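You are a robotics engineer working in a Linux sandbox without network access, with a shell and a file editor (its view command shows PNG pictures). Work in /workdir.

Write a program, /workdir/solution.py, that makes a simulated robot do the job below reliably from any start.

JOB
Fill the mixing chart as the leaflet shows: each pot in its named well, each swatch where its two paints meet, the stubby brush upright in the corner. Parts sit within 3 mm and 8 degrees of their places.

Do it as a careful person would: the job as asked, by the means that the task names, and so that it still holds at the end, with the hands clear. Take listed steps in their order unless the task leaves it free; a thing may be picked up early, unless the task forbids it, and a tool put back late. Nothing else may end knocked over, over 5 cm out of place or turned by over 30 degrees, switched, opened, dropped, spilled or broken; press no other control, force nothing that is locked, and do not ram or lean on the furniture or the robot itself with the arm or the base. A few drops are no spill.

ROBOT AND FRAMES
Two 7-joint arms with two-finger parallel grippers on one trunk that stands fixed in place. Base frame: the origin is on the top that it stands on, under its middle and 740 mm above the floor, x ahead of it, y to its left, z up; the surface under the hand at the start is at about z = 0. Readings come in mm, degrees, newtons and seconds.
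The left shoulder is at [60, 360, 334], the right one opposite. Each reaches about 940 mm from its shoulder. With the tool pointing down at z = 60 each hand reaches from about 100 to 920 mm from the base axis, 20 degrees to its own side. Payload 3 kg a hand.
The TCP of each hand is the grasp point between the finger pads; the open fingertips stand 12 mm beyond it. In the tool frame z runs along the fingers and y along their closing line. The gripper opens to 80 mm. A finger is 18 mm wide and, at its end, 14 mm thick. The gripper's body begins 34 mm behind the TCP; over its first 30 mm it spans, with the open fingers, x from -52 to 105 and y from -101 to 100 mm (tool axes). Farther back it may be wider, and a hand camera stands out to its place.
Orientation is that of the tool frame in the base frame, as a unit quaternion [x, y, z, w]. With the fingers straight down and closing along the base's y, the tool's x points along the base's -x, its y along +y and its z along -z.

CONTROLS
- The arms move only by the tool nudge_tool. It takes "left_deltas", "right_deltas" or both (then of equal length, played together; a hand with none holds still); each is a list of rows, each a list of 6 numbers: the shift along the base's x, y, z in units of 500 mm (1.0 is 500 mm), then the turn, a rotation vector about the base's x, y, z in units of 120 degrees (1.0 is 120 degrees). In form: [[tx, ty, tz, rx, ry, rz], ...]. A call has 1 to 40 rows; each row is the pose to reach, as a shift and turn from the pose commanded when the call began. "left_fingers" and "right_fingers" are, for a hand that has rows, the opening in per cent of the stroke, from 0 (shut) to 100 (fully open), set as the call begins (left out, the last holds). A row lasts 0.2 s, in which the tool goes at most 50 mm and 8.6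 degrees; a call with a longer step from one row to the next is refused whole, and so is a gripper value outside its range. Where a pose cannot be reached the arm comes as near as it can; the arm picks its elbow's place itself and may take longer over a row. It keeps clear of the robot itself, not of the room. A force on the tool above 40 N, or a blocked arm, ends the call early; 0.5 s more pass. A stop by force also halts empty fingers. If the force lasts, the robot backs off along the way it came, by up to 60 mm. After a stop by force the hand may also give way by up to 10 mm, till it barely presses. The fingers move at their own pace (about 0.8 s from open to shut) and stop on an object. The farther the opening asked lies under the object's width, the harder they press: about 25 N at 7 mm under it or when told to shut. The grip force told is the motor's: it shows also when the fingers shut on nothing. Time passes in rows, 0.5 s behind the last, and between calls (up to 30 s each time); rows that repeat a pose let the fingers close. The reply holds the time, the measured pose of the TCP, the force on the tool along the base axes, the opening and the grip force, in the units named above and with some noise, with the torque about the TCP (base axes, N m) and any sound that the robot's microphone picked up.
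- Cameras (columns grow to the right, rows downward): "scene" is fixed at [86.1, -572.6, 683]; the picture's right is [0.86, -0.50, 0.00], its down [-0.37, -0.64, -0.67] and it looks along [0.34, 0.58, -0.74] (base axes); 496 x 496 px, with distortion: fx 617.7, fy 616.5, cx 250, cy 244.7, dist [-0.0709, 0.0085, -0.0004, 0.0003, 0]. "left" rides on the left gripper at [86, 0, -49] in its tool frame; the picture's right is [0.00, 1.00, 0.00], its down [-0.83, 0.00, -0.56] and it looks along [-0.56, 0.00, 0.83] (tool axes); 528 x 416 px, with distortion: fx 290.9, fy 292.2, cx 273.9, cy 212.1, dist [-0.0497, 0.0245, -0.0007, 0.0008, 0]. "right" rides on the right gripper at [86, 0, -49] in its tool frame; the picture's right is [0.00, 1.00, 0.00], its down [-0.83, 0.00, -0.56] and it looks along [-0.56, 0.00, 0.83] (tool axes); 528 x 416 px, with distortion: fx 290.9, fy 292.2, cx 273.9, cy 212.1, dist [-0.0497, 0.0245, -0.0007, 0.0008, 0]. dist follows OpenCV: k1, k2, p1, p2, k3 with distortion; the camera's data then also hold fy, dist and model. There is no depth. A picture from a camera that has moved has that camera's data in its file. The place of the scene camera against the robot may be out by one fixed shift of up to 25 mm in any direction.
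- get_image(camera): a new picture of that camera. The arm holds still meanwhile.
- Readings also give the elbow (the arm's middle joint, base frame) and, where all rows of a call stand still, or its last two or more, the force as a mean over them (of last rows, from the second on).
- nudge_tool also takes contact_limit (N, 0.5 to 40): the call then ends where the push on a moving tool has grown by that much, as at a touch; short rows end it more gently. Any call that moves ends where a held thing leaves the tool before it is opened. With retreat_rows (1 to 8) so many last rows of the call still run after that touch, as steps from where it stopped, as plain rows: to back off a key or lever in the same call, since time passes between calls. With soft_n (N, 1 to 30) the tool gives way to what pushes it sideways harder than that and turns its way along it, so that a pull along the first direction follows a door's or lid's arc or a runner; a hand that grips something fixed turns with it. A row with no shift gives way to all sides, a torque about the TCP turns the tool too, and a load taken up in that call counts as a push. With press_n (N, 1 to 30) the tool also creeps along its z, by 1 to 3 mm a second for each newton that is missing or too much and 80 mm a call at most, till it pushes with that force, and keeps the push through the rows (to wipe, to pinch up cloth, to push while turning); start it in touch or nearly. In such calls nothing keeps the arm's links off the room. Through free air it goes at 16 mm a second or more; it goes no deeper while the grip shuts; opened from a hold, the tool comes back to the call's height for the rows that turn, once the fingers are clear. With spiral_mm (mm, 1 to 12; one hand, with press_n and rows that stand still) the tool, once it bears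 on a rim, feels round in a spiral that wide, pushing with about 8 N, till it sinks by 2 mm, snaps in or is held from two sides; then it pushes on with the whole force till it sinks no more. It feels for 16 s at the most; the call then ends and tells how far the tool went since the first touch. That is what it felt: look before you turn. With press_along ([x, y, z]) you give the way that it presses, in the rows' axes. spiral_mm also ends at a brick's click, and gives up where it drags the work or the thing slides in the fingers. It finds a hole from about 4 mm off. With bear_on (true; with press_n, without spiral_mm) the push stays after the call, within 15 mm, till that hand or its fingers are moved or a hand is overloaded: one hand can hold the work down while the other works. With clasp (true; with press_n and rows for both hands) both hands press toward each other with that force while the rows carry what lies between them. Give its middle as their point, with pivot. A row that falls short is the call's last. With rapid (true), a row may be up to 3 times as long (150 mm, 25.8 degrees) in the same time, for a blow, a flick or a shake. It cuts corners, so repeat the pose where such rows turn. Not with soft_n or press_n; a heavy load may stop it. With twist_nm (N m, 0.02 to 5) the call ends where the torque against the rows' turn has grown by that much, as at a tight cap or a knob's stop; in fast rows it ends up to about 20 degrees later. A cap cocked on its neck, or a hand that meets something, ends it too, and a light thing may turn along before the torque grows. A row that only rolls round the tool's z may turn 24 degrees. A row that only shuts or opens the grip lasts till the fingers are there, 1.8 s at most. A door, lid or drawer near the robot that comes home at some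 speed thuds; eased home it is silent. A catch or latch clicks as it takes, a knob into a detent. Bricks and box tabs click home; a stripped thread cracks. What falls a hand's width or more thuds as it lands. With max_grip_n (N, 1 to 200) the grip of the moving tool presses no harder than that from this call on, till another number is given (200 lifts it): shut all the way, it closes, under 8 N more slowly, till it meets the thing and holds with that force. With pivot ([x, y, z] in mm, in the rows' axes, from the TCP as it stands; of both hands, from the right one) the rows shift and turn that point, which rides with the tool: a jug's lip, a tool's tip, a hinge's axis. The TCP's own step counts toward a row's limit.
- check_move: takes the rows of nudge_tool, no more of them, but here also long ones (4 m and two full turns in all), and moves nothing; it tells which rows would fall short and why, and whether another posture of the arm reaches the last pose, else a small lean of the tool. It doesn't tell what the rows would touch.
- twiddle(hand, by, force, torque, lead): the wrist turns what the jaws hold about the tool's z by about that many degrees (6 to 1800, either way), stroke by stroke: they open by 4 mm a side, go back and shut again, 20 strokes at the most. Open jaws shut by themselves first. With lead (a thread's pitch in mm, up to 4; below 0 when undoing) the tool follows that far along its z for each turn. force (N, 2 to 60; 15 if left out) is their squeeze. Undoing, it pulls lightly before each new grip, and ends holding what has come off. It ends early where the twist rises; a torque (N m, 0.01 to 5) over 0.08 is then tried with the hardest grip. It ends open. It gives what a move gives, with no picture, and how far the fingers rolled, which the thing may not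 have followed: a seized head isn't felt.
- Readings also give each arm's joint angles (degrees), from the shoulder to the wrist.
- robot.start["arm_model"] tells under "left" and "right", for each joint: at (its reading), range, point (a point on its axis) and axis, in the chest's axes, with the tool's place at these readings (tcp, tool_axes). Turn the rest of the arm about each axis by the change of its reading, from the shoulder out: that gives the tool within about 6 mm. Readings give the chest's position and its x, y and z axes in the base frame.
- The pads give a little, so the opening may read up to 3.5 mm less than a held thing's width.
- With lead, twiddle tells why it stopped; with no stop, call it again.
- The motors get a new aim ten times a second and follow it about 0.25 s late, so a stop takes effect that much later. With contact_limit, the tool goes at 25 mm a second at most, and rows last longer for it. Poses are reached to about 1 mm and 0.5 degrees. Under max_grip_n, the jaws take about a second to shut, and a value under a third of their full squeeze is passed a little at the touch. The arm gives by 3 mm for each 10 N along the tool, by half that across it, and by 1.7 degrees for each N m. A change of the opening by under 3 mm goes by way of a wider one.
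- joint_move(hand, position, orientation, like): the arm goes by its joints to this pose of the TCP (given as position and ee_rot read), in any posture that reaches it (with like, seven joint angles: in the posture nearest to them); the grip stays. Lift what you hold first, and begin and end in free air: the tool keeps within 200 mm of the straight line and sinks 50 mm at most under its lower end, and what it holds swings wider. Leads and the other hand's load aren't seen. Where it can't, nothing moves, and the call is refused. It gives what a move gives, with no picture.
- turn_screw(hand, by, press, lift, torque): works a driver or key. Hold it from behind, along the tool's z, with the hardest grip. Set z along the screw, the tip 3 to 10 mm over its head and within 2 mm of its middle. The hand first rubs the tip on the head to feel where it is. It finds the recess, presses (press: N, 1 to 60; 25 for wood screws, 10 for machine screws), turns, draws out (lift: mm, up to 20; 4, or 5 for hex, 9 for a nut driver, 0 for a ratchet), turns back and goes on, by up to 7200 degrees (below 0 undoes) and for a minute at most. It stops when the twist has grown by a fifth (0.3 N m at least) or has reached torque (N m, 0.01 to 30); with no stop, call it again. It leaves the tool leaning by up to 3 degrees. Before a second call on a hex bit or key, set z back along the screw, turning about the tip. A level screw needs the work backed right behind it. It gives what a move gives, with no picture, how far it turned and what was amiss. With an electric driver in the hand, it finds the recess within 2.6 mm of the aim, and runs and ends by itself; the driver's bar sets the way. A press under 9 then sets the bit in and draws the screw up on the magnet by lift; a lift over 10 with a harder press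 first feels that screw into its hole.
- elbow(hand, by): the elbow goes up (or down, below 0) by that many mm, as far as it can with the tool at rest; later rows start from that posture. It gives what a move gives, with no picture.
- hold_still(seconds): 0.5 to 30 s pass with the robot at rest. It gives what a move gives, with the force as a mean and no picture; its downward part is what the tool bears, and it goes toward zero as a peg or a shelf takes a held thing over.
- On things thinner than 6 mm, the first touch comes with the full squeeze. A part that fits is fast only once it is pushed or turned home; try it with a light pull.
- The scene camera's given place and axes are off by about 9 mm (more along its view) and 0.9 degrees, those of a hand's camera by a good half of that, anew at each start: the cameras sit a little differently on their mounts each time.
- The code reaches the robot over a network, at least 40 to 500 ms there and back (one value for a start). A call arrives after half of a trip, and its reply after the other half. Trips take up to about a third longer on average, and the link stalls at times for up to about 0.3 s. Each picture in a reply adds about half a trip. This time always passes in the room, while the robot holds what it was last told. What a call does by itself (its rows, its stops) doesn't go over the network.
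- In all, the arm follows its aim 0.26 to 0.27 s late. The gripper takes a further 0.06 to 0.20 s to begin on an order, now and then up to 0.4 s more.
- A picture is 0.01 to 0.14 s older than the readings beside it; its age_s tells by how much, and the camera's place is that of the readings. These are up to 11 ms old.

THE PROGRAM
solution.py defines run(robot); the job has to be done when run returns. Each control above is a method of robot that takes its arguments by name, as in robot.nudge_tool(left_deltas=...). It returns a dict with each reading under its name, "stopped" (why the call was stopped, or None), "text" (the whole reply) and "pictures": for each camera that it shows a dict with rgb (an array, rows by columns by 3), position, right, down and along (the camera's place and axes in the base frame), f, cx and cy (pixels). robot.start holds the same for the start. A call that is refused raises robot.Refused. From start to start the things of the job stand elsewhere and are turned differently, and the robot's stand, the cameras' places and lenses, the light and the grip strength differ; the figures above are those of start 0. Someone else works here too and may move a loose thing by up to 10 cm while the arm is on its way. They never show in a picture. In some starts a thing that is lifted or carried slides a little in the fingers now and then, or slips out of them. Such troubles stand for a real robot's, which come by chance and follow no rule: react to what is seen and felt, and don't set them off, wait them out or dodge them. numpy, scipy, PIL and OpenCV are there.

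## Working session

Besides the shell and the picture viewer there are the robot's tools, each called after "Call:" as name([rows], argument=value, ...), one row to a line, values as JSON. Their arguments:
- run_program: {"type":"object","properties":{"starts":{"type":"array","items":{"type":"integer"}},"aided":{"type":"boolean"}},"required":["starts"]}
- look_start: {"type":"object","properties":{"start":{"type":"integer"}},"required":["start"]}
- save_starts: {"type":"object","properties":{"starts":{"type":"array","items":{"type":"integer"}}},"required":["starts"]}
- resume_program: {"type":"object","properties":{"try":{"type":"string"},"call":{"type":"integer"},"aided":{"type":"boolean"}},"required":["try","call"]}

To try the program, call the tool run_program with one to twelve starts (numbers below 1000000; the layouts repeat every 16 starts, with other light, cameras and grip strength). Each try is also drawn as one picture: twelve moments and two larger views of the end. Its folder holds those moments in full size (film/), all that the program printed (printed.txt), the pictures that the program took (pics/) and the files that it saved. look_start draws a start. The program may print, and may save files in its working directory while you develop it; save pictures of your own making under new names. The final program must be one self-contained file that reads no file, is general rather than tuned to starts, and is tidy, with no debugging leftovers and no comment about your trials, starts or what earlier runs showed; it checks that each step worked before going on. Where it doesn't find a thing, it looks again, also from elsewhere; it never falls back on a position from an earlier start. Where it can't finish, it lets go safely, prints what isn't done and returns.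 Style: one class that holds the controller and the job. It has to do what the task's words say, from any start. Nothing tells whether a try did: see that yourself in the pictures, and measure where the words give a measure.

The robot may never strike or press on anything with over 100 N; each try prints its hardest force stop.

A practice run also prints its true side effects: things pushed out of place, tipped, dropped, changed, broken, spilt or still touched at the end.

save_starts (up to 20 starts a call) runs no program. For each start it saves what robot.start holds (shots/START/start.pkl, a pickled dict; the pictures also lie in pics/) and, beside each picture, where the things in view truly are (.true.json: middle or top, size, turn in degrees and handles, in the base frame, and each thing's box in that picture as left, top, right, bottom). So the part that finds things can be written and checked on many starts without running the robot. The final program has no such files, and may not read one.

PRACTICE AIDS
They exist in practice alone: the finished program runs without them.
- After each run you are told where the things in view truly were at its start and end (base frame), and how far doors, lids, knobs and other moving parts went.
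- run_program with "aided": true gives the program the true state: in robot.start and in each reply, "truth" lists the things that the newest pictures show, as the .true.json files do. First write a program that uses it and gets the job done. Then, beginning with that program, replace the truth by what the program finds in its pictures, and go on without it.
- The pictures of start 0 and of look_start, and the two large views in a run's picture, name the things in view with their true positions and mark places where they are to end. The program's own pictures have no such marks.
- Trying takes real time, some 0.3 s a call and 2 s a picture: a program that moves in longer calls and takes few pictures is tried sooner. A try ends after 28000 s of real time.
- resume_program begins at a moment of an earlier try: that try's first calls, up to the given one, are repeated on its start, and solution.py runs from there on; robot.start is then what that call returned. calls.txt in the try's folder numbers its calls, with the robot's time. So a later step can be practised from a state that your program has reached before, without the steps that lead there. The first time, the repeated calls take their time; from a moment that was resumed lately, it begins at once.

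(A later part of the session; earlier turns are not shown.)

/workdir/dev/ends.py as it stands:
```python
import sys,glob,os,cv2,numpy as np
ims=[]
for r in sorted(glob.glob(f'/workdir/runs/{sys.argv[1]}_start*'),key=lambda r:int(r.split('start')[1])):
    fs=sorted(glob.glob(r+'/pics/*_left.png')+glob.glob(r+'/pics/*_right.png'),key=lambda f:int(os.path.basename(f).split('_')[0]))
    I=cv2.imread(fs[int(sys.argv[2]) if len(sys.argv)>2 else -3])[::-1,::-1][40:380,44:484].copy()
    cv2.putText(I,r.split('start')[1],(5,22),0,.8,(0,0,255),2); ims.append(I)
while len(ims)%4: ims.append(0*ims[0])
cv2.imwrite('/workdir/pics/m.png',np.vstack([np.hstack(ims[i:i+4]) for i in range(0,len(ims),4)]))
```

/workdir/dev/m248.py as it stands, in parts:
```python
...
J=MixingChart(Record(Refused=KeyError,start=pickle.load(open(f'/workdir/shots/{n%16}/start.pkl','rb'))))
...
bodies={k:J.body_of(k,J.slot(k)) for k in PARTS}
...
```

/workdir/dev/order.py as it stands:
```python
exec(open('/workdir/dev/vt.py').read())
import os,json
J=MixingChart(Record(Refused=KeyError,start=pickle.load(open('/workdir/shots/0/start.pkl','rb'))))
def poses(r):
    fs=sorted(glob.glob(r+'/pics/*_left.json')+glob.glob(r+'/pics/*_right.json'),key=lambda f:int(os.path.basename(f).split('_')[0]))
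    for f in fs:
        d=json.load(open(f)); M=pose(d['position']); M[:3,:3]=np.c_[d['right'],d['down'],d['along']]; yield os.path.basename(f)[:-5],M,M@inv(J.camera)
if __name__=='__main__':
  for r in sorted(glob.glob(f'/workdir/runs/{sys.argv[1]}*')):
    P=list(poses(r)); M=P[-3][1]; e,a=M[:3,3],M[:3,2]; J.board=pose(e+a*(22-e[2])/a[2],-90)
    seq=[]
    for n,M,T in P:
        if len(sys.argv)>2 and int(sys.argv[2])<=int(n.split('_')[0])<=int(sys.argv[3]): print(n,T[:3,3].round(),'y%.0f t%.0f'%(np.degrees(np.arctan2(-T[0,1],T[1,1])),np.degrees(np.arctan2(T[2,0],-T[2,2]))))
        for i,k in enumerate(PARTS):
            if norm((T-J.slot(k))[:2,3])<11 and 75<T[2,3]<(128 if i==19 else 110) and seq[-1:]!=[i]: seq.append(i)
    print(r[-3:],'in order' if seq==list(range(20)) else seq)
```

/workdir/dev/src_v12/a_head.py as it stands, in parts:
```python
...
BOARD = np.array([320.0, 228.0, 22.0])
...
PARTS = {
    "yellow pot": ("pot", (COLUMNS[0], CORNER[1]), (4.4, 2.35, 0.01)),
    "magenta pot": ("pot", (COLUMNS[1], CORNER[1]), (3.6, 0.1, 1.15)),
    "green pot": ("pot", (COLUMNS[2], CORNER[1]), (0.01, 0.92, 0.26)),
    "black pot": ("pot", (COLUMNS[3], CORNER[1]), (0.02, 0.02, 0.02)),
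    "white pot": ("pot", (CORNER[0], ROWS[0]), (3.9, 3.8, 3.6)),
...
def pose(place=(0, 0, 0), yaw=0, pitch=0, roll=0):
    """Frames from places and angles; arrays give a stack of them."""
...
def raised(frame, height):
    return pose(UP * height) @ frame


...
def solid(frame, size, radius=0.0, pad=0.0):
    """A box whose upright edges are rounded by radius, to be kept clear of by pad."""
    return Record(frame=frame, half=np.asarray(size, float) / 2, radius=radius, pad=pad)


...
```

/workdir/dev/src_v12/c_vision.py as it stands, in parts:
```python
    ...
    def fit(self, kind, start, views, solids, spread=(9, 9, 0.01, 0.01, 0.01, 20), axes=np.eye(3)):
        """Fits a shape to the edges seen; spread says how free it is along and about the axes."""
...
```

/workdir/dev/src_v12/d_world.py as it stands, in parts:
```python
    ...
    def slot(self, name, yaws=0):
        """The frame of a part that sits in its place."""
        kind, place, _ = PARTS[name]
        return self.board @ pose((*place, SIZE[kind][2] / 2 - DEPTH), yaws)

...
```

Call:
run_program(starts=[279,280,281,282,283,284,285,286,287,288,289,290])

```text
start 279: the program ran to its end; ended at 1033 s after 551 calls; force stops 0; side effects: none; picture: runs/043_start279/film.png
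truly, at the start (base frame, mm): yellow sample pot middle [502.0, 225.0, 17.0], turned 48.0 degrees; magenta sample pot middle [393.0, 384.0, 17.0], turned -68.0 degrees; green sample pot middle [377.0, 475.0, 17.0], turned 4.0 degrees; black sample pot middle [286.0, 434.0, 17.0], turned 96.0 degrees; white sample pot middle [483.0, 541.0, 17.0], turned 3.0 degrees; blue sample pot middle [282.0, 545.0, 17.0], turned -67.0 degrees; red sample pot middle [425.0, 554.0, 17.0], turned 156.0 degrees; cream swatch middle [431.0, -194.0, 10.0], turned -52.0 degrees; pale pink swatch middle [159.0, 238.0, 10.0], turned 131.0 degrees; mint swatch middle [223.0, -43.0, 10.0], turned -103.0 degrees; grey swatch middle [308.0, -105.0, 10.0], turned -112.0 degrees; leaf green swatch middle [617.0, -167.0, 10.0], turned 72.0 degrees; violet swatch middle [150.0, 67.0, 10.0], turned -106.0 degrees; teal swatch middle [504.0, -92.0, 10.0], turned -177.0 degrees; navy swatch middle [105.0, -144.0, 10.0], turned -179.0 degrees; orange swatch middle [311.0, -275.0, 10.0], turned -7.0 degrees
truly, at the end (base frame, mm): yellow sample pot middle [421.0, 232.0, 31.0], turned 48.0 degrees; magenta sample pot middle [421.0, 169.0, 31.0], turned -98.0 degrees; green sample pot middle [422.0, 107.0, 31.0], turned -57.0 degrees; black sample pot middle [422.0, 45.0, 31.0], turned 36.0 degrees; white sample pot middle [369.0, 295.0, 31.0], turned -27.0 degrees; blue sample pot middle [319.0, 295.0, 31.0], turned -107.0 degrees; red sample pot middle [269.0, 296.0, 31.0], turned 96.0 degrees; cream swatch middle [369.0, 232.0, 24.0], turned 90.0 degrees; pale pink swatch middle [369.0, 170.0, 24.0], turned 90.0 degrees; mint swatch middle [369.0, 109.0, 24.0], turned -90.0 degrees; grey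 swatch middle [369.0, 46.0, 24.0], turned -90.0 degrees; leaf green swatch middle [319.0, 233.0, 24.0], turned 90.0 degrees; violet swatch middle [319.0, 170.0, 24.0], turned -90.0 degrees; teal swatch middle [319.0, 109.0, 24.0], turned -90.0 degrees; navy swatch middle [319.0, 46.0, 24.0], turned 90.0 degrees; orange swatch middle [269.0, 232.0, 24.0], turned -90.0 degrees
Trouble: not where it was: blue pot.
Trouble: the fingers got no hold of the cream swatch.
The chart is complete.

start 280: the program ran to its end; ended at 1000 s after 573 calls; force stops 0; side effects: none; picture: runs/043_start280/film.png
truly, at the start (base frame, mm): yellow sample pot middle [178.0, 182.0, 17.0], turned -34.0 degrees; magenta sample pot middle [453.0, 267.0, 17.0], turned 77.0 degrees; green sample pot middle [428.0, 437.0, 17.0], turned 35.0 degrees; black sample pot middle [273.0, 350.0, 17.0], turned 110.0 degrees; white sample pot middle [549.0, 271.0, 17.0], turned -107.0 degrees; blue sample pot middle [263.0, 416.0, 17.0], turned 3.0 degrees; red sample pot middle [340.0, 283.0, 17.0], turned 101.0 degrees; cream swatch middle [125.0, -239.0, 10.0], turned 88.0 degrees; pale pink swatch middle [171.0, 4.0, 10.0], turned 44.0 degrees; mint swatch middle [470.0, -430.0, 10.0], turned 76.0 degrees; grey swatch middle [586.0, -261.0, 10.0], turned -39.0 degrees; leaf green swatch middle [401.0, -370.0, 10.0], turned -83.0 degrees; violet swatch middle [264.0, -185.0, 10.0], turned 8.0 degrees; teal swatch middle [516.0, -222.0, 10.0], turned 9.0 degrees; navy swatch middle [259.0, -508.0, 10.0], turned -77.0 degrees; orange swatch middle [160.0, -163.0, 10.0], turned -92.0 degrees
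truly, at the end (base frame, mm): yellow sample pot middle [422.0, 82.0, 31.0], turned -64.0 degrees; magenta sample pot middle [422.0, 20.0, 31.0], turned 46.0 degrees; green sample pot middle [421.0, -42.0, 31.0], turned -25.0 degrees; black sample pot middle [421.0, -104.0, 31.0], turned 65.0 degrees; white sample pot middle [370.0, 145.0, 31.0], turned -136.0 degrees; blue sample pot middle [320.0, 144.0, 31.0], turned -87.0 degrees; red sample pot middle [269.0, 145.0, 31.0], turned 101.0 degrees; cream swatch middle [369.0, 82.0, 24.0], turned 90.0 degrees; pale pink swatch middle [369.0, 19.0, 24.0], turned 90.0 degrees; mint swatch middle [369.0, -42.0, 24.0], turned 90.0 degrees; grey swatch middle [369.0, -105.0, 24.0], turned 90.0 degrees; leaf green swatch middle [319.0, 82.0, 24.0], turned -90.0 degrees; violet swatch middle [319.0, 20.0, 24.0], turned 90.0 degrees; teal swatch middle [319.0, -42.0, 24.0], turned 90.0 degrees; navy swatch middle [319.0, -104.0, 24.0], turned 90.0 degrees; orange swatch middle [269.0, 82.0, 24.0], turned -90.0 degrees
Trouble: not where it was: orange swatch.
The chart is complete.

start 281: the program ran to its end; ended at 1107 s after 670 calls; force stops 0; side effects: none; picture: runs/043_start281/film.png
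truly, at the start (base frame, mm): yellow sample pot middle [111.0, 239.0, 17.0], turned 110.0 degrees; magenta sample pot middle [184.0, 324.0, 17.0], turned -120.0 degrees; green sample pot middle [516.0, 225.0, 17.0], turned -17.0 degrees; black sample pot middle [317.0, 561.0, 17.0], turned -66.0 degrees; white sample pot middle [439.0, 414.0, 17.0], turned -174.0 degrees; blue sample pot middle [289.0, 425.0, 17.0], turned 116.0 degrees; cream swatch middle [204.0, -196.0, 10.0], turned 123.0 degrees; pale pink swatch middle [363.0, -48.0, 10.0], turned -132.0 degrees; mint swatch middle [503.0, -76.0, 10.0], turned -63.0 degrees; grey swatch middle [235.0, -301.0, 10.0], turned 78.0 degrees; leaf green swatch middle [300.0, -241.0, 10.0], turned -29.0 degrees; violet swatch middle [448.0, -331.0, 10.0], turned -176.0 degrees; teal swatch middle [393.0, -233.0, 10.0], turned -81.0 degrees; navy swatch middle [527.0, -186.0, 10.0], turned -109.0 degrees; orange swatch middle [462.0, -216.0, 10.0], turned -160.0 degrees; crimson swatch middle [310.0, -114.0, 10.0], turned 105.0 degrees
truly, at the end (base frame, mm): yellow sample pot middle [421.0, 231.0, 31.0], turned 140.0 degrees; magenta sample pot middle [421.0, 169.0, 31.0], turned -135.0 degrees; green sample pot middle [421.0, 107.0, 31.0], turned -33.0 degrees; black sample pot middle [421.0, 45.0, 31.0], turned -38.0 degrees; white sample pot middle [369.0, 294.0, 31.0], turned -13.0 degrees; blue sample pot middle [320.0, 294.0, 31.0], turned 86.0 degrees; red sample pot middle [270.0, 294.0, 31.0], turned -31.0 degrees; cream swatch middle [369.0, 231.0, 24.0], turned 90.0 degrees; pale pink swatch middle [369.0, 168.0, 24.0], turned -90.0 degrees; mint swatch middle [369.0, 107.0, 24.0], turned -90.0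 degrees; grey swatch middle [369.0, 44.0, 24.0], turned -90.0 degrees; leaf green swatch middle [319.0, 231.0, 24.0], turned -90.0 degrees; violet swatch middle [319.0, 169.0, 24.0], turned -90.0 degrees; teal swatch middle [319.0, 107.0, 24.0], turned -91.0 degrees; navy swatch middle [319.0, 45.0, 24.0], turned -90.0 degrees; orange swatch middle [269.0, 231.0, 24.0], turned -90.0 degrees
Trouble: the black pot slipped out of the fingers.
Trouble: the white pot slipped out of the fingers.
Trouble: not where it was: crimson swatch.
Trouble: the right arm refuses the way.
Trouble: the right arm refuses the way.
The chart is complete.

start 282: the program ran to its end; ended at 814 s after 506 calls; force stops 0; side effects: none; picture: runs/043_start282/film.png
truly, at the start (base frame, mm): yellow sample pot middle [275.0, 535.0, 17.0], turned 74.0 degrees; magenta sample pot middle [488.0, 647.0, 17.0], turned -65.0 degrees; green sample pot middle [466.0, 499.0, 17.0], turned -92.0 degrees; white sample pot middle [238.0, 604.0, 17.0], turned -19.0 degrees; blue sample pot middle [403.0, 442.0, 17.0], turned 166.0 degrees; red sample pot middle [363.0, 387.0, 17.0], turned 40.0 degrees; cream swatch middle [182.0, 3.0, 10.0], turned -165.0 degrees; pale pink swatch middle [102.0, -54.0, 10.0], turned -14.0 degrees; mint swatch middle [369.0, -206.0, 10.0], turned -153.0 degrees; grey swatch middle [512.0, -191.0, 10.0], turned -106.0 degrees; leaf green swatch middle [498.0, -93.0, 10.0], turned 117.0 degrees; violet swatch middle [265.0, -70.0, 10.0], turned 121.0 degrees; teal swatch middle [352.0, -52.0, 10.0], turned 177.0 degrees; navy swatch middle [41.0, -149.0, 10.0], turned -49.0 degrees; orange swatch middle [361.0, -289.0, 10.0], turned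 171.0 degrees; crimson swatch middle [328.0, -343.0, 10.0], turned 99.0 degrees
truly, at the end (base frame, mm): yellow sample pot middle [422.0, 232.0, 31.0], turned 14.0 degrees; magenta sample pot middle [422.0, 169.0, 31.0], turned -125.0 degrees; green sample pot middle [422.0, 108.0, 31.0], turned -152.0 degrees; black sample pot middle [421.0, 46.0, 31.0], turned 154.0 degrees; white sample pot middle [370.0, 295.0, 31.0], turned -78.0 degrees; blue sample pot middle [319.0, 295.0, 31.0], turned 135.0 degrees; red sample pot middle [270.0, 295.0, 31.0], turned 11.0 degrees; cream swatch middle [369.0, 232.0, 24.0], turned 90.0 degrees; pale pink swatch middle [369.0, 170.0, 24.0], turned -90.0 degrees; mint swatch middle [369.0, 108.0, 24.0], turned -89.0 degrees; grey swatch middle [369.0, 46.0, 24.0], turned -90.0 degrees; leaf green swatch middle [319.0, 232.0, 24.0], turned 90.0 degrees; violet swatch middle [320.0, 170.0, 24.0], turned 90.0 degrees; teal swatch middle [319.0, 108.0, 24.0], turned -90.0 degrees; navy swatch middle [319.0, 46.0, 24.0], turned 90.0 degrees; orange swatch middle [269.0, 232.0, 24.0], turned -90.0 degrees
Trouble: no clear way for the arm.
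Trouble: no clear way for the arm.
Trouble: the left arm refuses the way.
Trouble: no clear way for the arm.
The chart is complete.

start 283: the program ran to its end; ended at 808 s after 509 calls; force stops 0; side effects: none; picture: runs/043_start283/film.png
truly, at the start (base frame, mm): yellow sample pot middle [395.0, 444.0, 17.0], turned 179.0 degrees; magenta sample pot middle [259.0, 485.0, 17.0], turned -126.0 degrees; green sample pot middle [503.0, 115.0, 17.0], turned -19.0 degrees; black sample pot middle [175.0, 434.0, 17.0], turned -88.0 degrees; white sample pot middle [432.0, 517.0, 17.0], turned -104.0 degrees; blue sample pot middle [423.0, 659.0, 17.0], turned -139.0 degrees; red sample pot middle [553.0, 446.0, 17.0], turned 21.0 degrees; cream swatch middle [379.0, -25.0, 10.0], turned 172.0 degrees; pale pink swatch middle [287.0, -67.0, 10.0], turned 165.0 degrees; mint swatch middle [470.0, -93.0, 10.0], turned -7.0 degrees; grey swatch middle [170.0, 172.0, 10.0], turned -59.0 degrees; leaf green swatch middle [505.0, -304.0, 10.0], turned 114.0 degrees; violet swatch middle [404.0, -111.0, 10.0], turned 68.0 degrees; teal swatch middle [192.0, -146.0, 10.0], turned -100.0 degrees; navy swatch middle [287.0, -153.0, 10.0], turned 17.0 degrees; orange swatch middle [325.0, -265.0, 10.0], turned -166.0 degrees
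truly, at the end (base frame, mm): yellow sample pot middle [421.0, 232.0, 31.0], turned 149.0 degrees; magenta sample pot middle [422.0, 170.0, 31.0], turned 174.0 degrees; green sample pot middle [421.0, 107.0, 31.0], turned -19.0 degrees; black sample pot middle [421.0, 46.0, 31.0], turned -164.0 degrees; white sample pot middle [369.0, 295.0, 31.0], turned -135.0 degrees; blue sample pot middle [320.0, 295.0, 31.0], turned -139.0 degrees; red sample pot middle [268.0, 294.0, 31.0], turned -104.0 degrees; cream swatch middle [369.0, 232.0, 24.0], turned -90.0 degrees; pale pink swatch middle [369.0, 170.0, 24.0], turned 90.0 degrees; mint swatch middle [369.0, 108.0, 24.0], turned 90.0 degrees; grey swatch middle [369.0, 46.0, 24.0], turned -90.0 degrees; leaf green swatch middle [319.0, 232.0, 24.0], turned 90.0 degrees; violet swatch middle [319.0, 170.0, 24.0], turned 90.0 degrees; teal swatch middle [319.0, 108.0, 24.0], turned -90.0 degrees; navy swatch middle [319.0, 45.0, 24.0], turned 90.0 degrees; orange swatch middle [269.0, 232.0, 24.0], turned 90.0 degrees
Trouble: not where it was: red pot.
The chart is complete.

start 284: the program ran to its end; ended at 1060 s after 620 calls; force stops 0; side effects: none; picture: runs/043_start284/film.png
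truly, at the start (base frame, mm): yellow sample pot middle [93.0, 185.0, 17.0], turned 49.0 degrees; magenta sample pot middle [658.0, 288.0, 17.0], turned 54.0 degrees; green sample pot middle [504.0, 419.0, 17.0], turned -124.0 degrees; black sample pot middle [463.0, 310.0, 17.0], turned 159.0 degrees; white sample pot middle [389.0, 278.0, 17.0], turned 68.0 degrees; blue sample pot middle [308.0, 270.0, 17.0], turned -29.0 degrees; red sample pot middle [175.0, 149.0, 17.0], turned -64.0 degrees; cream swatch middle [103.0, -16.0, 10.0], turned 50.0 degrees; pale pink swatch middle [267.0, -176.0, 10.0], turned -164.0 degrees; mint swatch middle [141.0, -73.0, 10.0], turned -176.0 degrees; grey swatch middle [348.0, -238.0, 10.0], turned 155.0 degrees; leaf green swatch middle [338.0, -171.0, 10.0], turned 16.0 degrees; violet swatch middle [189.0, 37.0, 10.0], turned 144.0 degrees; teal swatch middle [432.0, -138.0, 10.0], turned -139.0 degrees; navy swatch middle [405.0, -337.0, 10.0], turned 82.0 degrees; orange swatch middle [220.0, -258.0, 10.0], turned -23.0 degrees
truly, at the end (base frame, mm): yellow sample pot middle [421.0, 132.0, 31.0], turned 79.0 degrees; magenta sample pot middle [421.0, 70.0, 31.0], turned 23.0 degrees; green sample pot middle [422.0, 7.0, 31.0], turned -169.0 degrees; black sample pot middle [421.0, -54.0, 31.0], turned 114.0 degrees; white sample pot middle [370.0, 195.0, 31.0], turned 68.0 degrees; blue sample pot middle [320.0, 196.0, 31.0], turned -34.0 degrees; red sample pot middle [269.0, 196.0, 31.0], turned -79.0 degrees; cream swatch middle [369.0, 132.0, 24.0], turned 90.0 degrees; pale pink swatch middle [369.0, 70.0, 24.0], turned -90.0 degrees; mint swatch middle [369.0, 8.0, 24.0], turned -90.0 degrees; grey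 swatch middle [369.0, -54.0, 24.0], turned 90.0 degrees; leaf green swatch middle [319.0, 132.0, 24.0], turned 90.0 degrees; violet swatch middle [319.0, 70.0, 24.0], turned 90.0 degrees; teal swatch middle [319.0, 8.0, 24.0], turned -90.0 degrees; navy swatch middle [319.0, -54.0, 24.0], turned 90.0 degrees; orange swatch middle [269.0, 131.0, 24.0], turned 90.0 degrees
Trouble: the right arm refuses the way.
Trouble: the right arm refuses the way.
Trouble: the navy swatch slipped out of the fingers.
Trouble: no clear way for the arm.
The chart is complete.

start 285: the program ran to its end; ended at 773 s after 518 calls; force stops 0; side effects: none; picture: runs/043_start285/film.png
truly, at the start (base frame, mm): yellow sample pot middle [256.0, 349.0, 17.0], turned -169.0 degrees; magenta sample pot middle [405.0, 267.0, 17.0], turned 124.0 degrees; green sample pot middle [243.0, 193.0, 17.0], turned -175.0 degrees; black sample pot middle [159.0, 67.0, 17.0], turned -106.0 degrees; white sample pot middle [170.0, -16.0, 17.0], turned 7.0 degrees; blue sample pot middle [487.0, 200.0, 17.0], turned 75.0 degrees; red sample pot middle [329.0, 243.0, 17.0], turned -36.0 degrees; cream swatch middle [408.0, -309.0, 10.0], turned -49.0 degrees; pale pink swatch middle [396.0, -442.0, 10.0], turned 177.0 degrees; mint swatch middle [463.0, -312.0, 10.0], turned -78.0 degrees; grey swatch middle [225.0, -292.0, 10.0], turned -118.0 degrees; leaf green swatch middle [322.0, -260.0, 10.0], turned -29.0 degrees; violet swatch middle [370.0, -378.0, 10.0], turned 107.0 degrees; teal swatch middle [420.0, -237.0, 10.0], turned -130.0 degrees; navy swatch middle [512.0, -517.0, 10.0], turned 151.0 degrees; orange swatch middle [304.0, -433.0, 10.0], turned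 -166.0 degrees
truly, at the end (base frame, mm): yellow sample pot middle [421.0, 32.0, 31.0], turned -124.0 degrees; magenta sample pot middle [422.0, -29.0, 31.0], turned 94.0 degrees; green sample pot middle [421.0, -92.0, 31.0], turned 155.0 degrees; black sample pot middle [422.0, -154.0, 31.0], turned -166.0 degrees; white sample pot middle [369.0, 95.0, 31.0], turned -8.0 degrees; blue sample pot middle [319.0, 95.0, 31.0], turned 75.0 degrees; red sample pot middle [269.0, 96.0, 31.0], turned -36.0 degrees; cream swatch middle [369.0, 32.0, 24.0], turned 90.0 degrees; pale pink swatch middle [369.0, -30.0, 24.0], turned -90.0 degrees; mint swatch middle [369.0, -92.0, 24.0], turned -90.0 degrees; grey swatch middle [369.0, -154.0, 24.0], turned 90.0 degrees; leaf green swatch middle [319.0, 32.0, 24.0], turned -90.0 degrees; violet swatch middle [319.0, -29.0, 24.0], turned -90.0 degrees; teal swatch middle [319.0, -92.0, 24.0], turned -90.0 degrees; navy swatch middle [319.0, -154.0, 24.0], turned -90.0 degrees; orange swatch middle [269.0, 32.0, 24.0], turned -90.0 degrees
Trouble: no clear way for the arm.
The chart is complete.

start 286: the program ran to its end; ended at 788 s after 497 calls; force stops 0; side effects: none; picture: runs/043_start286/film.png
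truly, at the start (base frame, mm): yellow sample pot middle [274.0, 487.0, 17.0], turned -109.0 degrees; magenta sample pot middle [429.0, 400.0, 17.0], turned 47.0 degrees; green sample pot middle [211.0, 401.0, 17.0], turned -31.0 degrees; black sample pot middle [388.0, 511.0, 17.0], turned 54.0 degrees; white sample pot middle [458.0, 508.0, 17.0], turned -62.0 degrees; blue sample pot middle [313.0, 433.0, 17.0], turned 3.0 degrees; red sample pot middle [258.0, 543.0, 17.0], turned 67.0 degrees; cream swatch middle [257.0, -109.0, 10.0], turned 33.0 degrees; pale pink swatch middle [414.0, -110.0, 10.0], turned 159.0 degrees; mint swatch middle [322.0, -135.0, 10.0], turned -14.0 degrees; grey swatch middle [304.0, -57.0, 10.0], turned -6.0 degrees; leaf green swatch middle [428.0, -185.0, 10.0], turned 39.0 degrees; violet swatch middle [391.0, -260.0, 10.0], turned 137.0 degrees; teal swatch middle [482.0, -30.0, 10.0], turned 78.0 degrees; navy swatch middle [606.0, -130.0, 10.0], turned 95.0 degrees; orange swatch middle [159.0, -19.0, 10.0], turned 78.0 degrees
truly, at the end (base frame, mm): yellow sample pot middle [421.0, 233.0, 31.0], turned -169.0 degrees; magenta sample pot middle [421.0, 170.0, 31.0], turned 18.0 degrees; green sample pot middle [422.0, 108.0, 31.0], turned -75.0 degrees; black sample pot middle [421.0, 46.0, 31.0], turned -6.0 degrees; white sample pot middle [369.0, 295.0, 31.0], turned -93.0 degrees; blue sample pot middle [319.0, 295.0, 31.0], turned -27.0 degrees; red sample pot middle [269.0, 295.0, 31.0], turned 7.0 degrees; cream swatch middle [369.0, 232.0, 24.0], turned 90.0 degrees; pale pink swatch middle [369.0, 169.0, 24.0], turned -90.0 degrees; mint swatch middle [369.0, 108.0, 24.0], turned 90.0 degrees; grey swatch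 middle [369.0, 46.0, 24.0], turned -90.0 degrees; leaf green swatch middle [319.0, 232.0, 24.0], turned 90.0 degrees; violet swatch middle [319.0, 170.0, 24.0], turned -90.0 degrees; teal swatch middle [319.0, 108.0, 24.0], turned 90.0 degrees; navy swatch middle [319.0, 46.0, 24.0], turned 90.0 degrees; orange swatch middle [269.0, 232.0, 24.0], turned 90.0 degrees
The chart is complete.

start 287: the program ran to its end; ended at 928 s after 565 calls; force stops 0; side effects: none; picture: runs/043_start287/film.png
truly, at the start (base frame, mm): yellow sample pot middle [115.0, 176.0, 17.0], turned -84.0 degrees; magenta sample pot middle [459.0, 504.0, 17.0], turned 77.0 degrees; green sample pot middle [283.0, 471.0, 17.0], turned -175.0 degrees; black sample pot middle [565.0, 411.0, 17.0], turned -98.0 degrees; white sample pot middle [478.0, 390.0, 17.0], turned -141.0 degrees; blue sample pot middle [349.0, 521.0, 17.0], turned 146.0 degrees; red sample pot middle [187.0, 193.0, 17.0], turned -119.0 degrees; cream swatch middle [190.0, -70.0, 10.0], turned -6.0 degrees; pale pink swatch middle [502.0, 111.0, 10.0], turned 96.0 degrees; mint swatch middle [441.0, -380.0, 10.0], turned -105.0 degrees; grey swatch middle [363.0, -116.0, 10.0], turned -141.0 degrees; leaf green swatch middle [334.0, -235.0, 10.0], turned -148.0 degrees; violet swatch middle [268.0, -98.0, 10.0], turned -3.0 degrees; teal swatch middle [512.0, -303.0, 10.0], turned -101.0 degrees; navy swatch middle [420.0, -314.0, 10.0], turned 65.0 degrees; orange swatch middle [579.0, -201.0, 10.0], turned 103.0 degrees
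truly, at the end (base frame, mm): yellow sample pot middle [422.0, 182.0, 31.0], turned -114.0 degrees; magenta sample pot middle [422.0, 119.0, 31.0], turned 16.0 degrees; green sample pot middle [421.0, 57.0, 31.0], turned -164.0 degrees; black sample pot middle [421.0, -4.0, 31.0], turned -143.0 degrees; white sample pot middle [369.0, 244.0, 31.0], turned -171.0 degrees; blue sample pot middle [319.0, 244.0, 31.0], turned 85.0 degrees; red sample pot middle [269.0, 245.0, 31.0], turned -119.0 degrees; cream swatch middle [369.0, 182.0, 24.0], turned 90.0 degrees; pale pink swatch middle [369.0, 119.0, 24.0], turned 90.0 degrees; mint swatch middle [369.0, 58.0, 24.0], turned -90.0 degrees; grey swatch middle [369.0, -4.0, 24.0], turned -90.0 degrees; leaf green swatch middle [319.0, 182.0, 24.0], turned -90.0 degrees; violet swatch middle [319.0, 120.0, 24.0], turned 90.0 degrees; teal swatch middle [319.0, 58.0, 24.0], turned -90.0 degrees; navy swatch middle [319.0, -4.0, 24.0], turned 90.0 degrees; orange swatch middle [269.0, 182.0, 24.0], turned 90.0 degrees
Trouble: the green pot slipped out of the fingers.
The chart is complete.

start 288: the program ran to its end; ended at 847 s after 544 calls; force stops 0; side effects: none; picture: runs/043_start288/film.png
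truly, at the start (base frame, mm): yellow sample pot middle [359.0, 428.0, 17.0], turned -100.0 degrees; magenta sample pot middle [131.0, 110.0, 17.0], turned -86.0 degrees; green sample pot middle [208.0, 467.0, 17.0], turned -47.0 degrees; black sample pot middle [428.0, 469.0, 17.0], turned -155.0 degrees; white sample pot middle [311.0, 374.0, 17.0], turned -149.0 degrees; blue sample pot middle [435.0, 374.0, 17.0], turned 80.0 degrees; red sample pot middle [368.0, 489.0, 17.0], turned -121.0 degrees; cream swatch middle [185.0, -203.0, 10.0], turned -21.0 degrees; pale pink swatch middle [380.0, -300.0, 10.0], turned 59.0 degrees; mint swatch middle [452.0, -195.0, 10.0], turned -137.0 degrees; grey swatch middle [386.0, -108.0, 10.0], turned -108.0 degrees; leaf green swatch middle [652.0, -74.0, 10.0], turned 120.0 degrees; violet swatch middle [273.0, -138.0, 10.0], turned 173.0 degrees; teal swatch middle [183.0, -58.0, 10.0], turned -142.0 degrees; navy swatch middle [485.0, -132.0, 10.0], turned 10.0 degrees; orange swatch middle [521.0, -224.0, 10.0], turned -164.0 degrees
truly, at the end (base frame, mm): yellow sample pot middle [421.0, 232.0, 31.0], turned -115.0 degrees; magenta sample pot middle [421.0, 170.0, 31.0], turned -131.0 degrees; green sample pot middle [421.0, 108.0, 31.0], turned -108.0 degrees; black sample pot middle [421.0, 46.0, 31.0], turned 145.0 degrees; white sample pot middle [370.0, 295.0, 31.0], turned -149.0 degrees; blue sample pot middle [319.0, 295.0, 31.0], turned 95.0 degrees; red sample pot middle [269.0, 294.0, 31.0], turned -166.0 degrees; cream swatch middle [369.0, 232.0, 24.0], turned 90.0 degrees; pale pink swatch middle [369.0, 170.0, 24.0], turned 90.0 degrees; mint swatch middle [369.0, 108.0, 24.0], turned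 -90.0 degrees; grey swatch middle [369.0, 46.0, 24.0], turned -90.0 degrees; leaf green swatch middle [319.0, 232.0, 24.0], turned 90.0 degrees; violet swatch middle [319.0, 170.0, 24.0], turned -90.0 degrees; teal swatch middle [319.0, 108.0, 24.0], turned -90.0 degrees; navy swatch middle [319.0, 46.0, 24.0], turned 90.0 degrees; orange swatch middle [269.0, 232.0, 24.0], turned -90.0 degrees
Trouble: not where it was: brown swatch.
The chart is complete.

start 289: the program ran to its end; ended at 1024 s after 596 calls; force stops 0; side effects: none; picture: runs/043_start289/film.png
truly, at the start (base frame, mm): yellow sample pot middle [356.0, 553.0, 17.0], turned -5.0 degrees; magenta sample pot middle [355.0, 632.0, 17.0], turned -5.0 degrees; black sample pot middle [393.0, 462.0, 17.0], turned 178.0 degrees; white sample pot middle [298.0, 473.0, 17.0], turned -131.0 degrees; blue sample pot middle [464.0, 467.0, 17.0], turned -79.0 degrees; cream swatch middle [134.0, -92.0, 10.0], turned -41.0 degrees; pale pink swatch middle [397.0, -307.0, 10.0], turned 25.0 degrees; mint swatch middle [172.0, 222.0, 10.0], turned 149.0 degrees; grey swatch middle [82.0, 78.0, 10.0], turned 160.0 degrees; leaf green swatch middle [528.0, -257.0, 10.0], turned 62.0 degrees; violet swatch middle [487.0, -346.0, 10.0], turned 71.0 degrees; teal swatch middle [303.0, -44.0, 10.0], turned -138.0 degrees; navy swatch middle [166.0, 23.0, 10.0], turned 41.0 degrees; orange swatch middle [275.0, -240.0, 10.0], turned -120.0 degrees; crimson swatch middle [478.0, -57.0, 10.0], turned 47.0 degrees; brown swatch middle [476.0, -153.0, 10.0], turned -179.0 degrees
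truly, at the end (base frame, mm): yellow sample pot middle [422.0, 231.0, 31.0], turned -64.0 degrees; magenta sample pot middle [422.0, 168.0, 31.0], turned -80.0 degrees; green sample pot middle [423.0, 107.0, 31.0], turned 4.0 degrees; black sample pot middle [424.0, 45.0, 31.0], turned 118.0 degrees; white sample pot middle [369.0, 293.0, 31.0], turned -176.0 degrees; blue sample pot middle [318.0, 292.0, 31.0], turned -124.0 degrees; red sample pot middle [269.0, 293.0, 31.0], turned 41.0 degrees; cream swatch middle [369.0, 230.0, 24.0], turned 90.0 degrees; pale pink swatch middle [370.0, 168.0, 24.0], turned 91.0 degrees; mint swatch middle [371.0, 107.0, 24.0], turned 91.0 degrees; grey swatch middle [371.0, 45.0, 24.0], turned -89.0 degrees; leaf green swatch middle [319.0, 229.0, 24.0], turned 91.0 degrees; violet swatch middle [321.0, 168.0, 24.0], turned 91.0 degrees; teal swatch middle [321.0, 106.0, 24.0], turned -89.0 degrees; navy swatch middle [321.0, 44.0, 24.0], turned -89.0 degrees; orange swatch middle [269.0, 229.0, 24.0], turned -89.0 degrees
Trouble: not where it was: grey swatch.
Trouble: the fingers got no hold of the leaf green swatch.
The chart is complete.

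start 290: the program ran to its end; ended at 841 s after 552 calls; force stops 0; side effects: none; picture: runs/043_start290/film.png
truly, at the start (base frame, mm): yellow sample pot middle [167.0, 170.0, 17.0], turned -55.0 degrees; magenta sample pot middle [402.0, 275.0, 17.0], turned -177.0 degrees; green sample pot middle [234.0, 402.0, 17.0], turned -90.0 degrees; black sample pot middle [301.0, 383.0, 17.0], turned -154.0 degrees; blue sample pot middle [341.0, 275.0, 17.0], turned -106.0 degrees; red sample pot middle [394.0, 431.0, 17.0], turned -146.0 degrees; cream swatch middle [611.0, -152.0, 10.0], turned -104.0 degrees; pale pink swatch middle [144.0, -227.0, 10.0], turned 86.0 degrees; mint swatch middle [332.0, -170.0, 10.0], turned 70.0 degrees; grey swatch middle [147.0, -117.0, 10.0], turned 89.0 degrees; leaf green swatch middle [453.0, -355.0, 10.0], turned 23.0 degrees; violet swatch middle [268.0, -261.0, 10.0], turned 116.0 degrees; teal swatch middle [531.0, -243.0, 10.0], turned 74.0 degrees; navy swatch middle [253.0, -139.0, 10.0], turned 128.0 degrees; orange swatch middle [440.0, -180.0, 10.0], turned 88.0 degrees; crimson swatch middle [324.0, -432.0, 10.0], turned -123.0 degrees
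truly, at the end (base frame, mm): yellow sample pot middle [421.0, 132.0, 31.0], turned -86.0 degrees; magenta sample pot middle [421.0, 70.0, 31.0], turned 168.0 degrees; green sample pot middle [421.0, 8.0, 31.0], turned -46.0 degrees; black sample pot middle [421.0, -54.0, 31.0], turned 176.0 degrees; white sample pot middle [369.0, 195.0, 31.0], turned -148.0 degrees; blue sample pot middle [319.0, 195.0, 31.0], turned -106.0 degrees; red sample pot middle [269.0, 195.0, 31.0], turned -176.0 degrees; cream swatch middle [369.0, 132.0, 24.0], turned -90.0 degrees; pale pink swatch middle [369.0, 70.0, 24.0], turned -90.0 degrees; mint swatch middle [369.0, 8.0, 24.0], turned 90.0 degrees; grey swatch middle [369.0, -54.0, 24.0], turned 91.0 degrees; leaf green swatch middle [319.0, 132.0, 24.0], turned 90.0 degrees; violet swatch middle [319.0, 70.0, 24.0], turned 90.0 degrees; teal swatch middle [319.0, 8.0, 24.0], turned 90.0 degrees; navy swatch middle [319.0, -54.0, 24.0], turned 90.0 degrees; orange swatch middle [269.0, 132.0, 24.0], turned 90.0 degrees
The chart is complete.
```

```bash
cd /workdir && md5sum solution.py dev/final_v12.py runs/043_start290/solution.py && python3 dev/order.py 043 && python3 dev/measure.py 043 && python3 dev/ends.py 043; cat runs/043_*/printed.txt | sed -E 's/(the|of the|:) [a-z ]+ (pot|swatch)/\1 X/; s/(left|right) arm/arm/' | sort | uniq -c; grep -n -E "open\(|pickle|truth|Debug|import " solution.py
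```

```text
8b9bff20fb4a06d8661957ae0eba4a9e  solution.py
8b9bff20fb4a06d8661957ae0eba4a9e  dev/final_v12.py
8b9bff20fb4a06d8661957ae0eba4a9e  runs/043_start290/solution.py
279 in order
280 in order
281 in order
282 in order
283 in order
284 in order
285 in order
286 in order
287 in order
288 in order
289 in order
290 in order
279 mm [1.2 1.1 0.4 0.9] deg [4.3 1.4 1.  0.2] sup [0.63 0.71 0.69 0.71]
280 mm [0.5 0.6 1.  0.2] deg [2.6 2.4 1.4 0.3] sup [0.67 0.66 0.66 0.7 ]
281 mm [0.9 0.8 1.6 1. ] deg [1.6 1.4 0.3 0.3] sup [0.76 0.75 0.7  0.67]
282 mm [0.9 0.5 1.  1. ] deg [2.3 1.2 9.3 0.4] sup [0.71 0.71 0.55 0.68]
283 mm [1.1 0.6 0.9 1. ] deg [2.6 0.7 1.2 0.4] sup [0.62 0.68 0.62 0.65]
284 mm [0.9 0.7 0.7 1. ] deg [0.6 1.1 1.2 0. ] sup [0.73 0.71 0.7  0.7 ]
285 mm [0.7 0.8 1.  0.2] deg [2.  1.9 1.7 0.2] sup [0.7  0.64 0.7  0.72]
286 mm [1.3 0.6 2.1 1.2] deg [3.  0.8 5.7 0.4] sup [0.62 0.66 0.56 0.61]
287 mm [0.8 0.9 0.4 0.7] deg [1.8 2.9 1.8 0.1] sup [0.73 0.68 0.63 0.71]
288 mm [1.3 1.5 2.2 0.7] deg [0.9 3.7 3.9 0.3] sup [0.66 0.54 0.62 0.7 ]
289 mm [1.  0.6 0.9 1. ] deg [2.2 0.7 1.6 0.3] sup [0.62 0.72 0.71 0.55]
290 mm [1.2 0.9 0.9 0.6] deg [4.8 2.1 1.3 0.3] sup [0.63 0.68 0.7  0.73]
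     12 The chart is complete.
      4 Trouble: X slipped out of the fingers.
      2 Trouble: X.
      5 Trouble: no clear way for the arm.
      6 Trouble: not where it was: X.
      5 Trouble: the arm refuses the way.
5:from itertools import product
6:from types import SimpleNamespace as Record
8:import cv2
9:import numpy as np
10:from numpy.linalg import inv, norm
11:from scipy.optimize import least_squares, linear_sum_assignment
12:from scipy.sparse.csgraph import dijkstra
13:from scipy.spatial.transform import Rotation
```

View /workdir/pics/m.png

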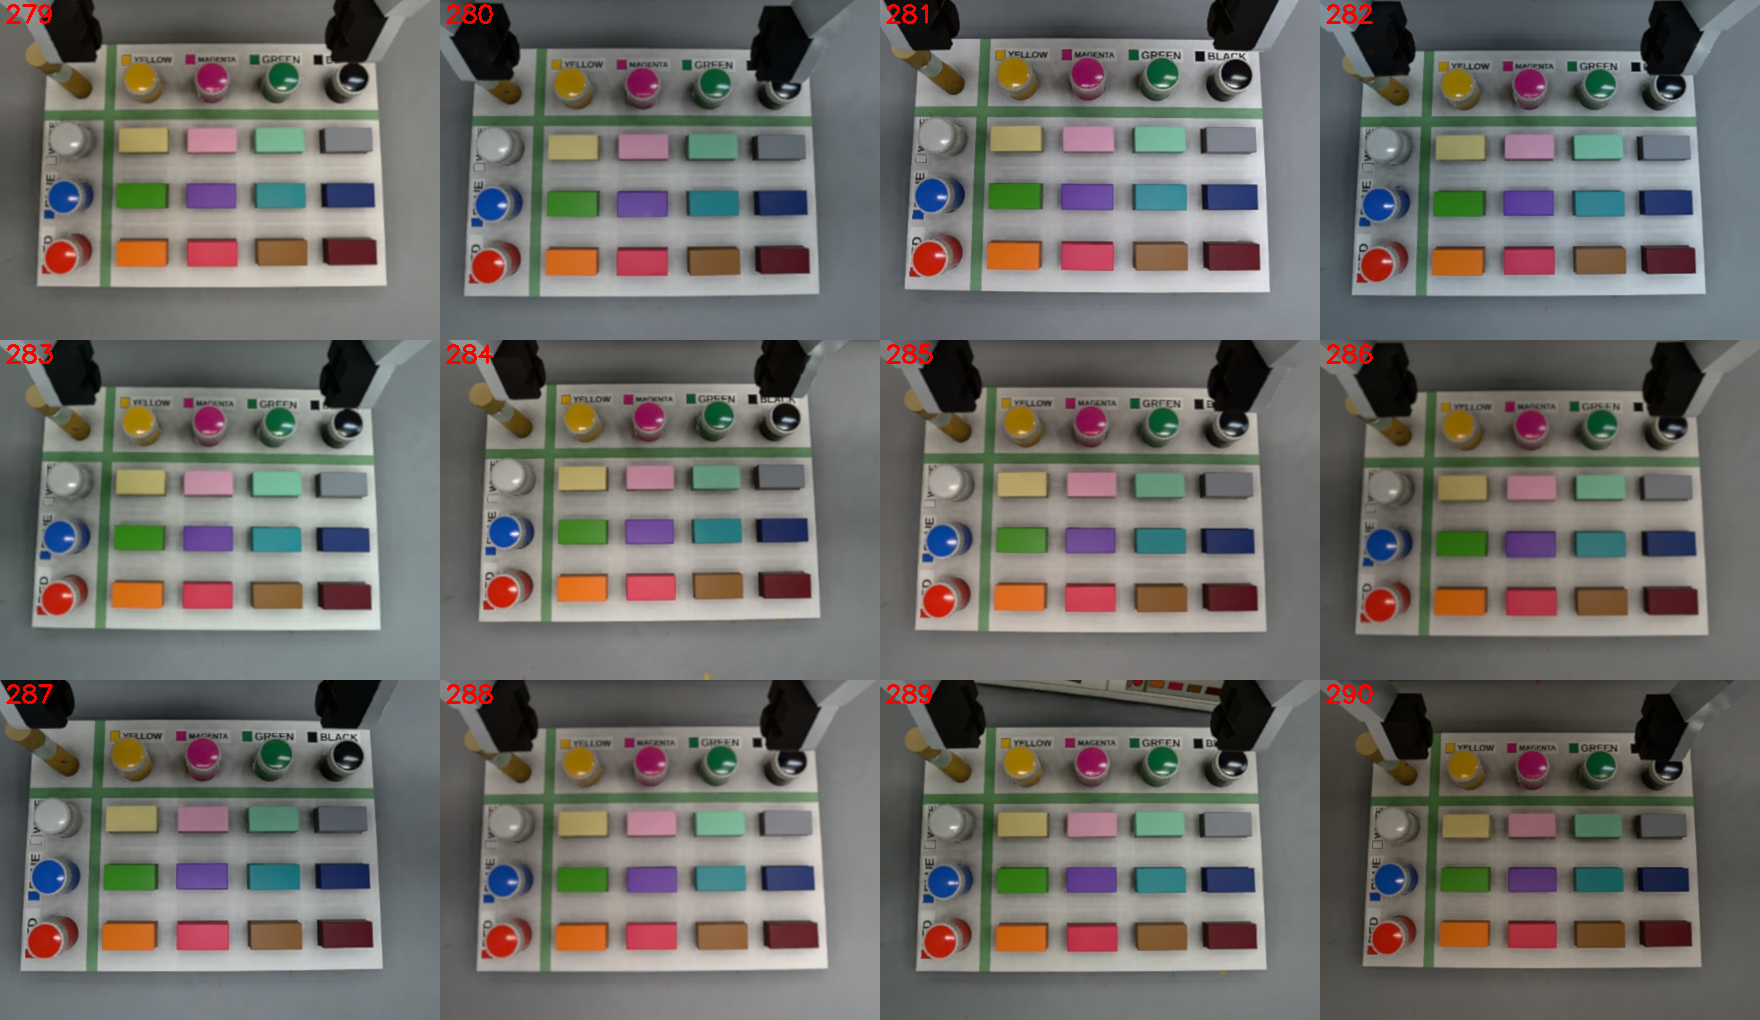

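```bash
cd /workdir && cat >> dev/m248.py <<'E'
S=[b for p,b in bodies.items() if p!=k]+[solid(raised(J.board,-11),BOARD)]
print('edge support with the roll held fixed:')
for roll in (-12,-9,-6,-3,0,3,6,9,12):
    F,s=J.fit(PARTS[k][0],J.slot(k)@pose((0,0,11*abs(np.sin(np.radians(roll)))),0,0,roll),V+[close],S,(9,9,.01,.01,.01,20)); print(roll,round(s,2),end=' | ')
E
python3 dev/m248.py 043_start282 18
```

```text
maroon swatch all [-0.16 -0.98  0.03 -8.77  1.44 -2.81] 0.55
maroon swatch three end views [ 0.18 -0.04 -0.35  3.77  0.88  0.18] 0.55
maroon swatch 0,1 [-2.61  1.1   5.23 -0.86  5.18 -1.38] 0.51
maroon swatch 0,2 [-0.27 -0.08  0.37  1.05  0.97 -0.11] 0.58
maroon swatch 1,2 [ 0.19  0.53 -0.71 -5.3   1.42 -0.01] 0.62
close view, top-face corners in pixels; nominal vs 3 mm higher
maroon swatch apparent offset at seated height [-0.5  -1.54 -0.    0.    0.    0.25] 0.46
navy swatch apparent offset at seated height [-3.14  2.38  0.    0.    0.   -2.14] 0.08
3 mm of height would look like 2.6 mm of shift
edge support with the roll held fixed:
-12 0.55 | -9 0.56 | -6 0.57 | -3 0.53 | 0 0.46 | 3 0.48 | 6 0.52 | 9 0.45 | 12 0.39 | 
```

View /workdir/pics/m2.png

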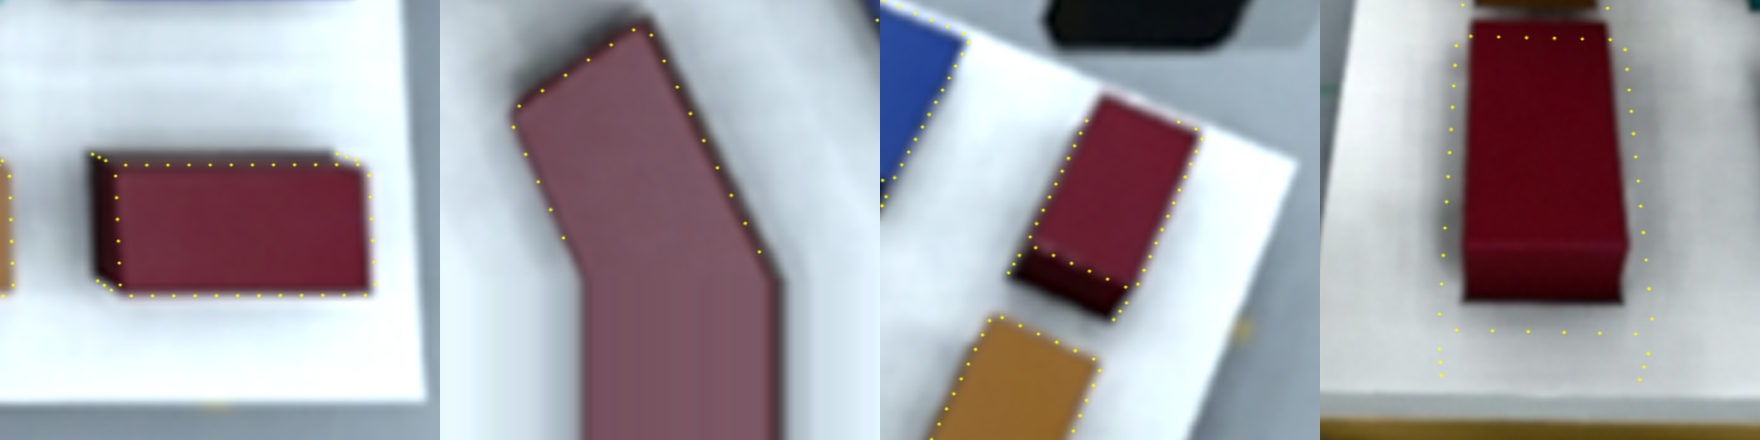

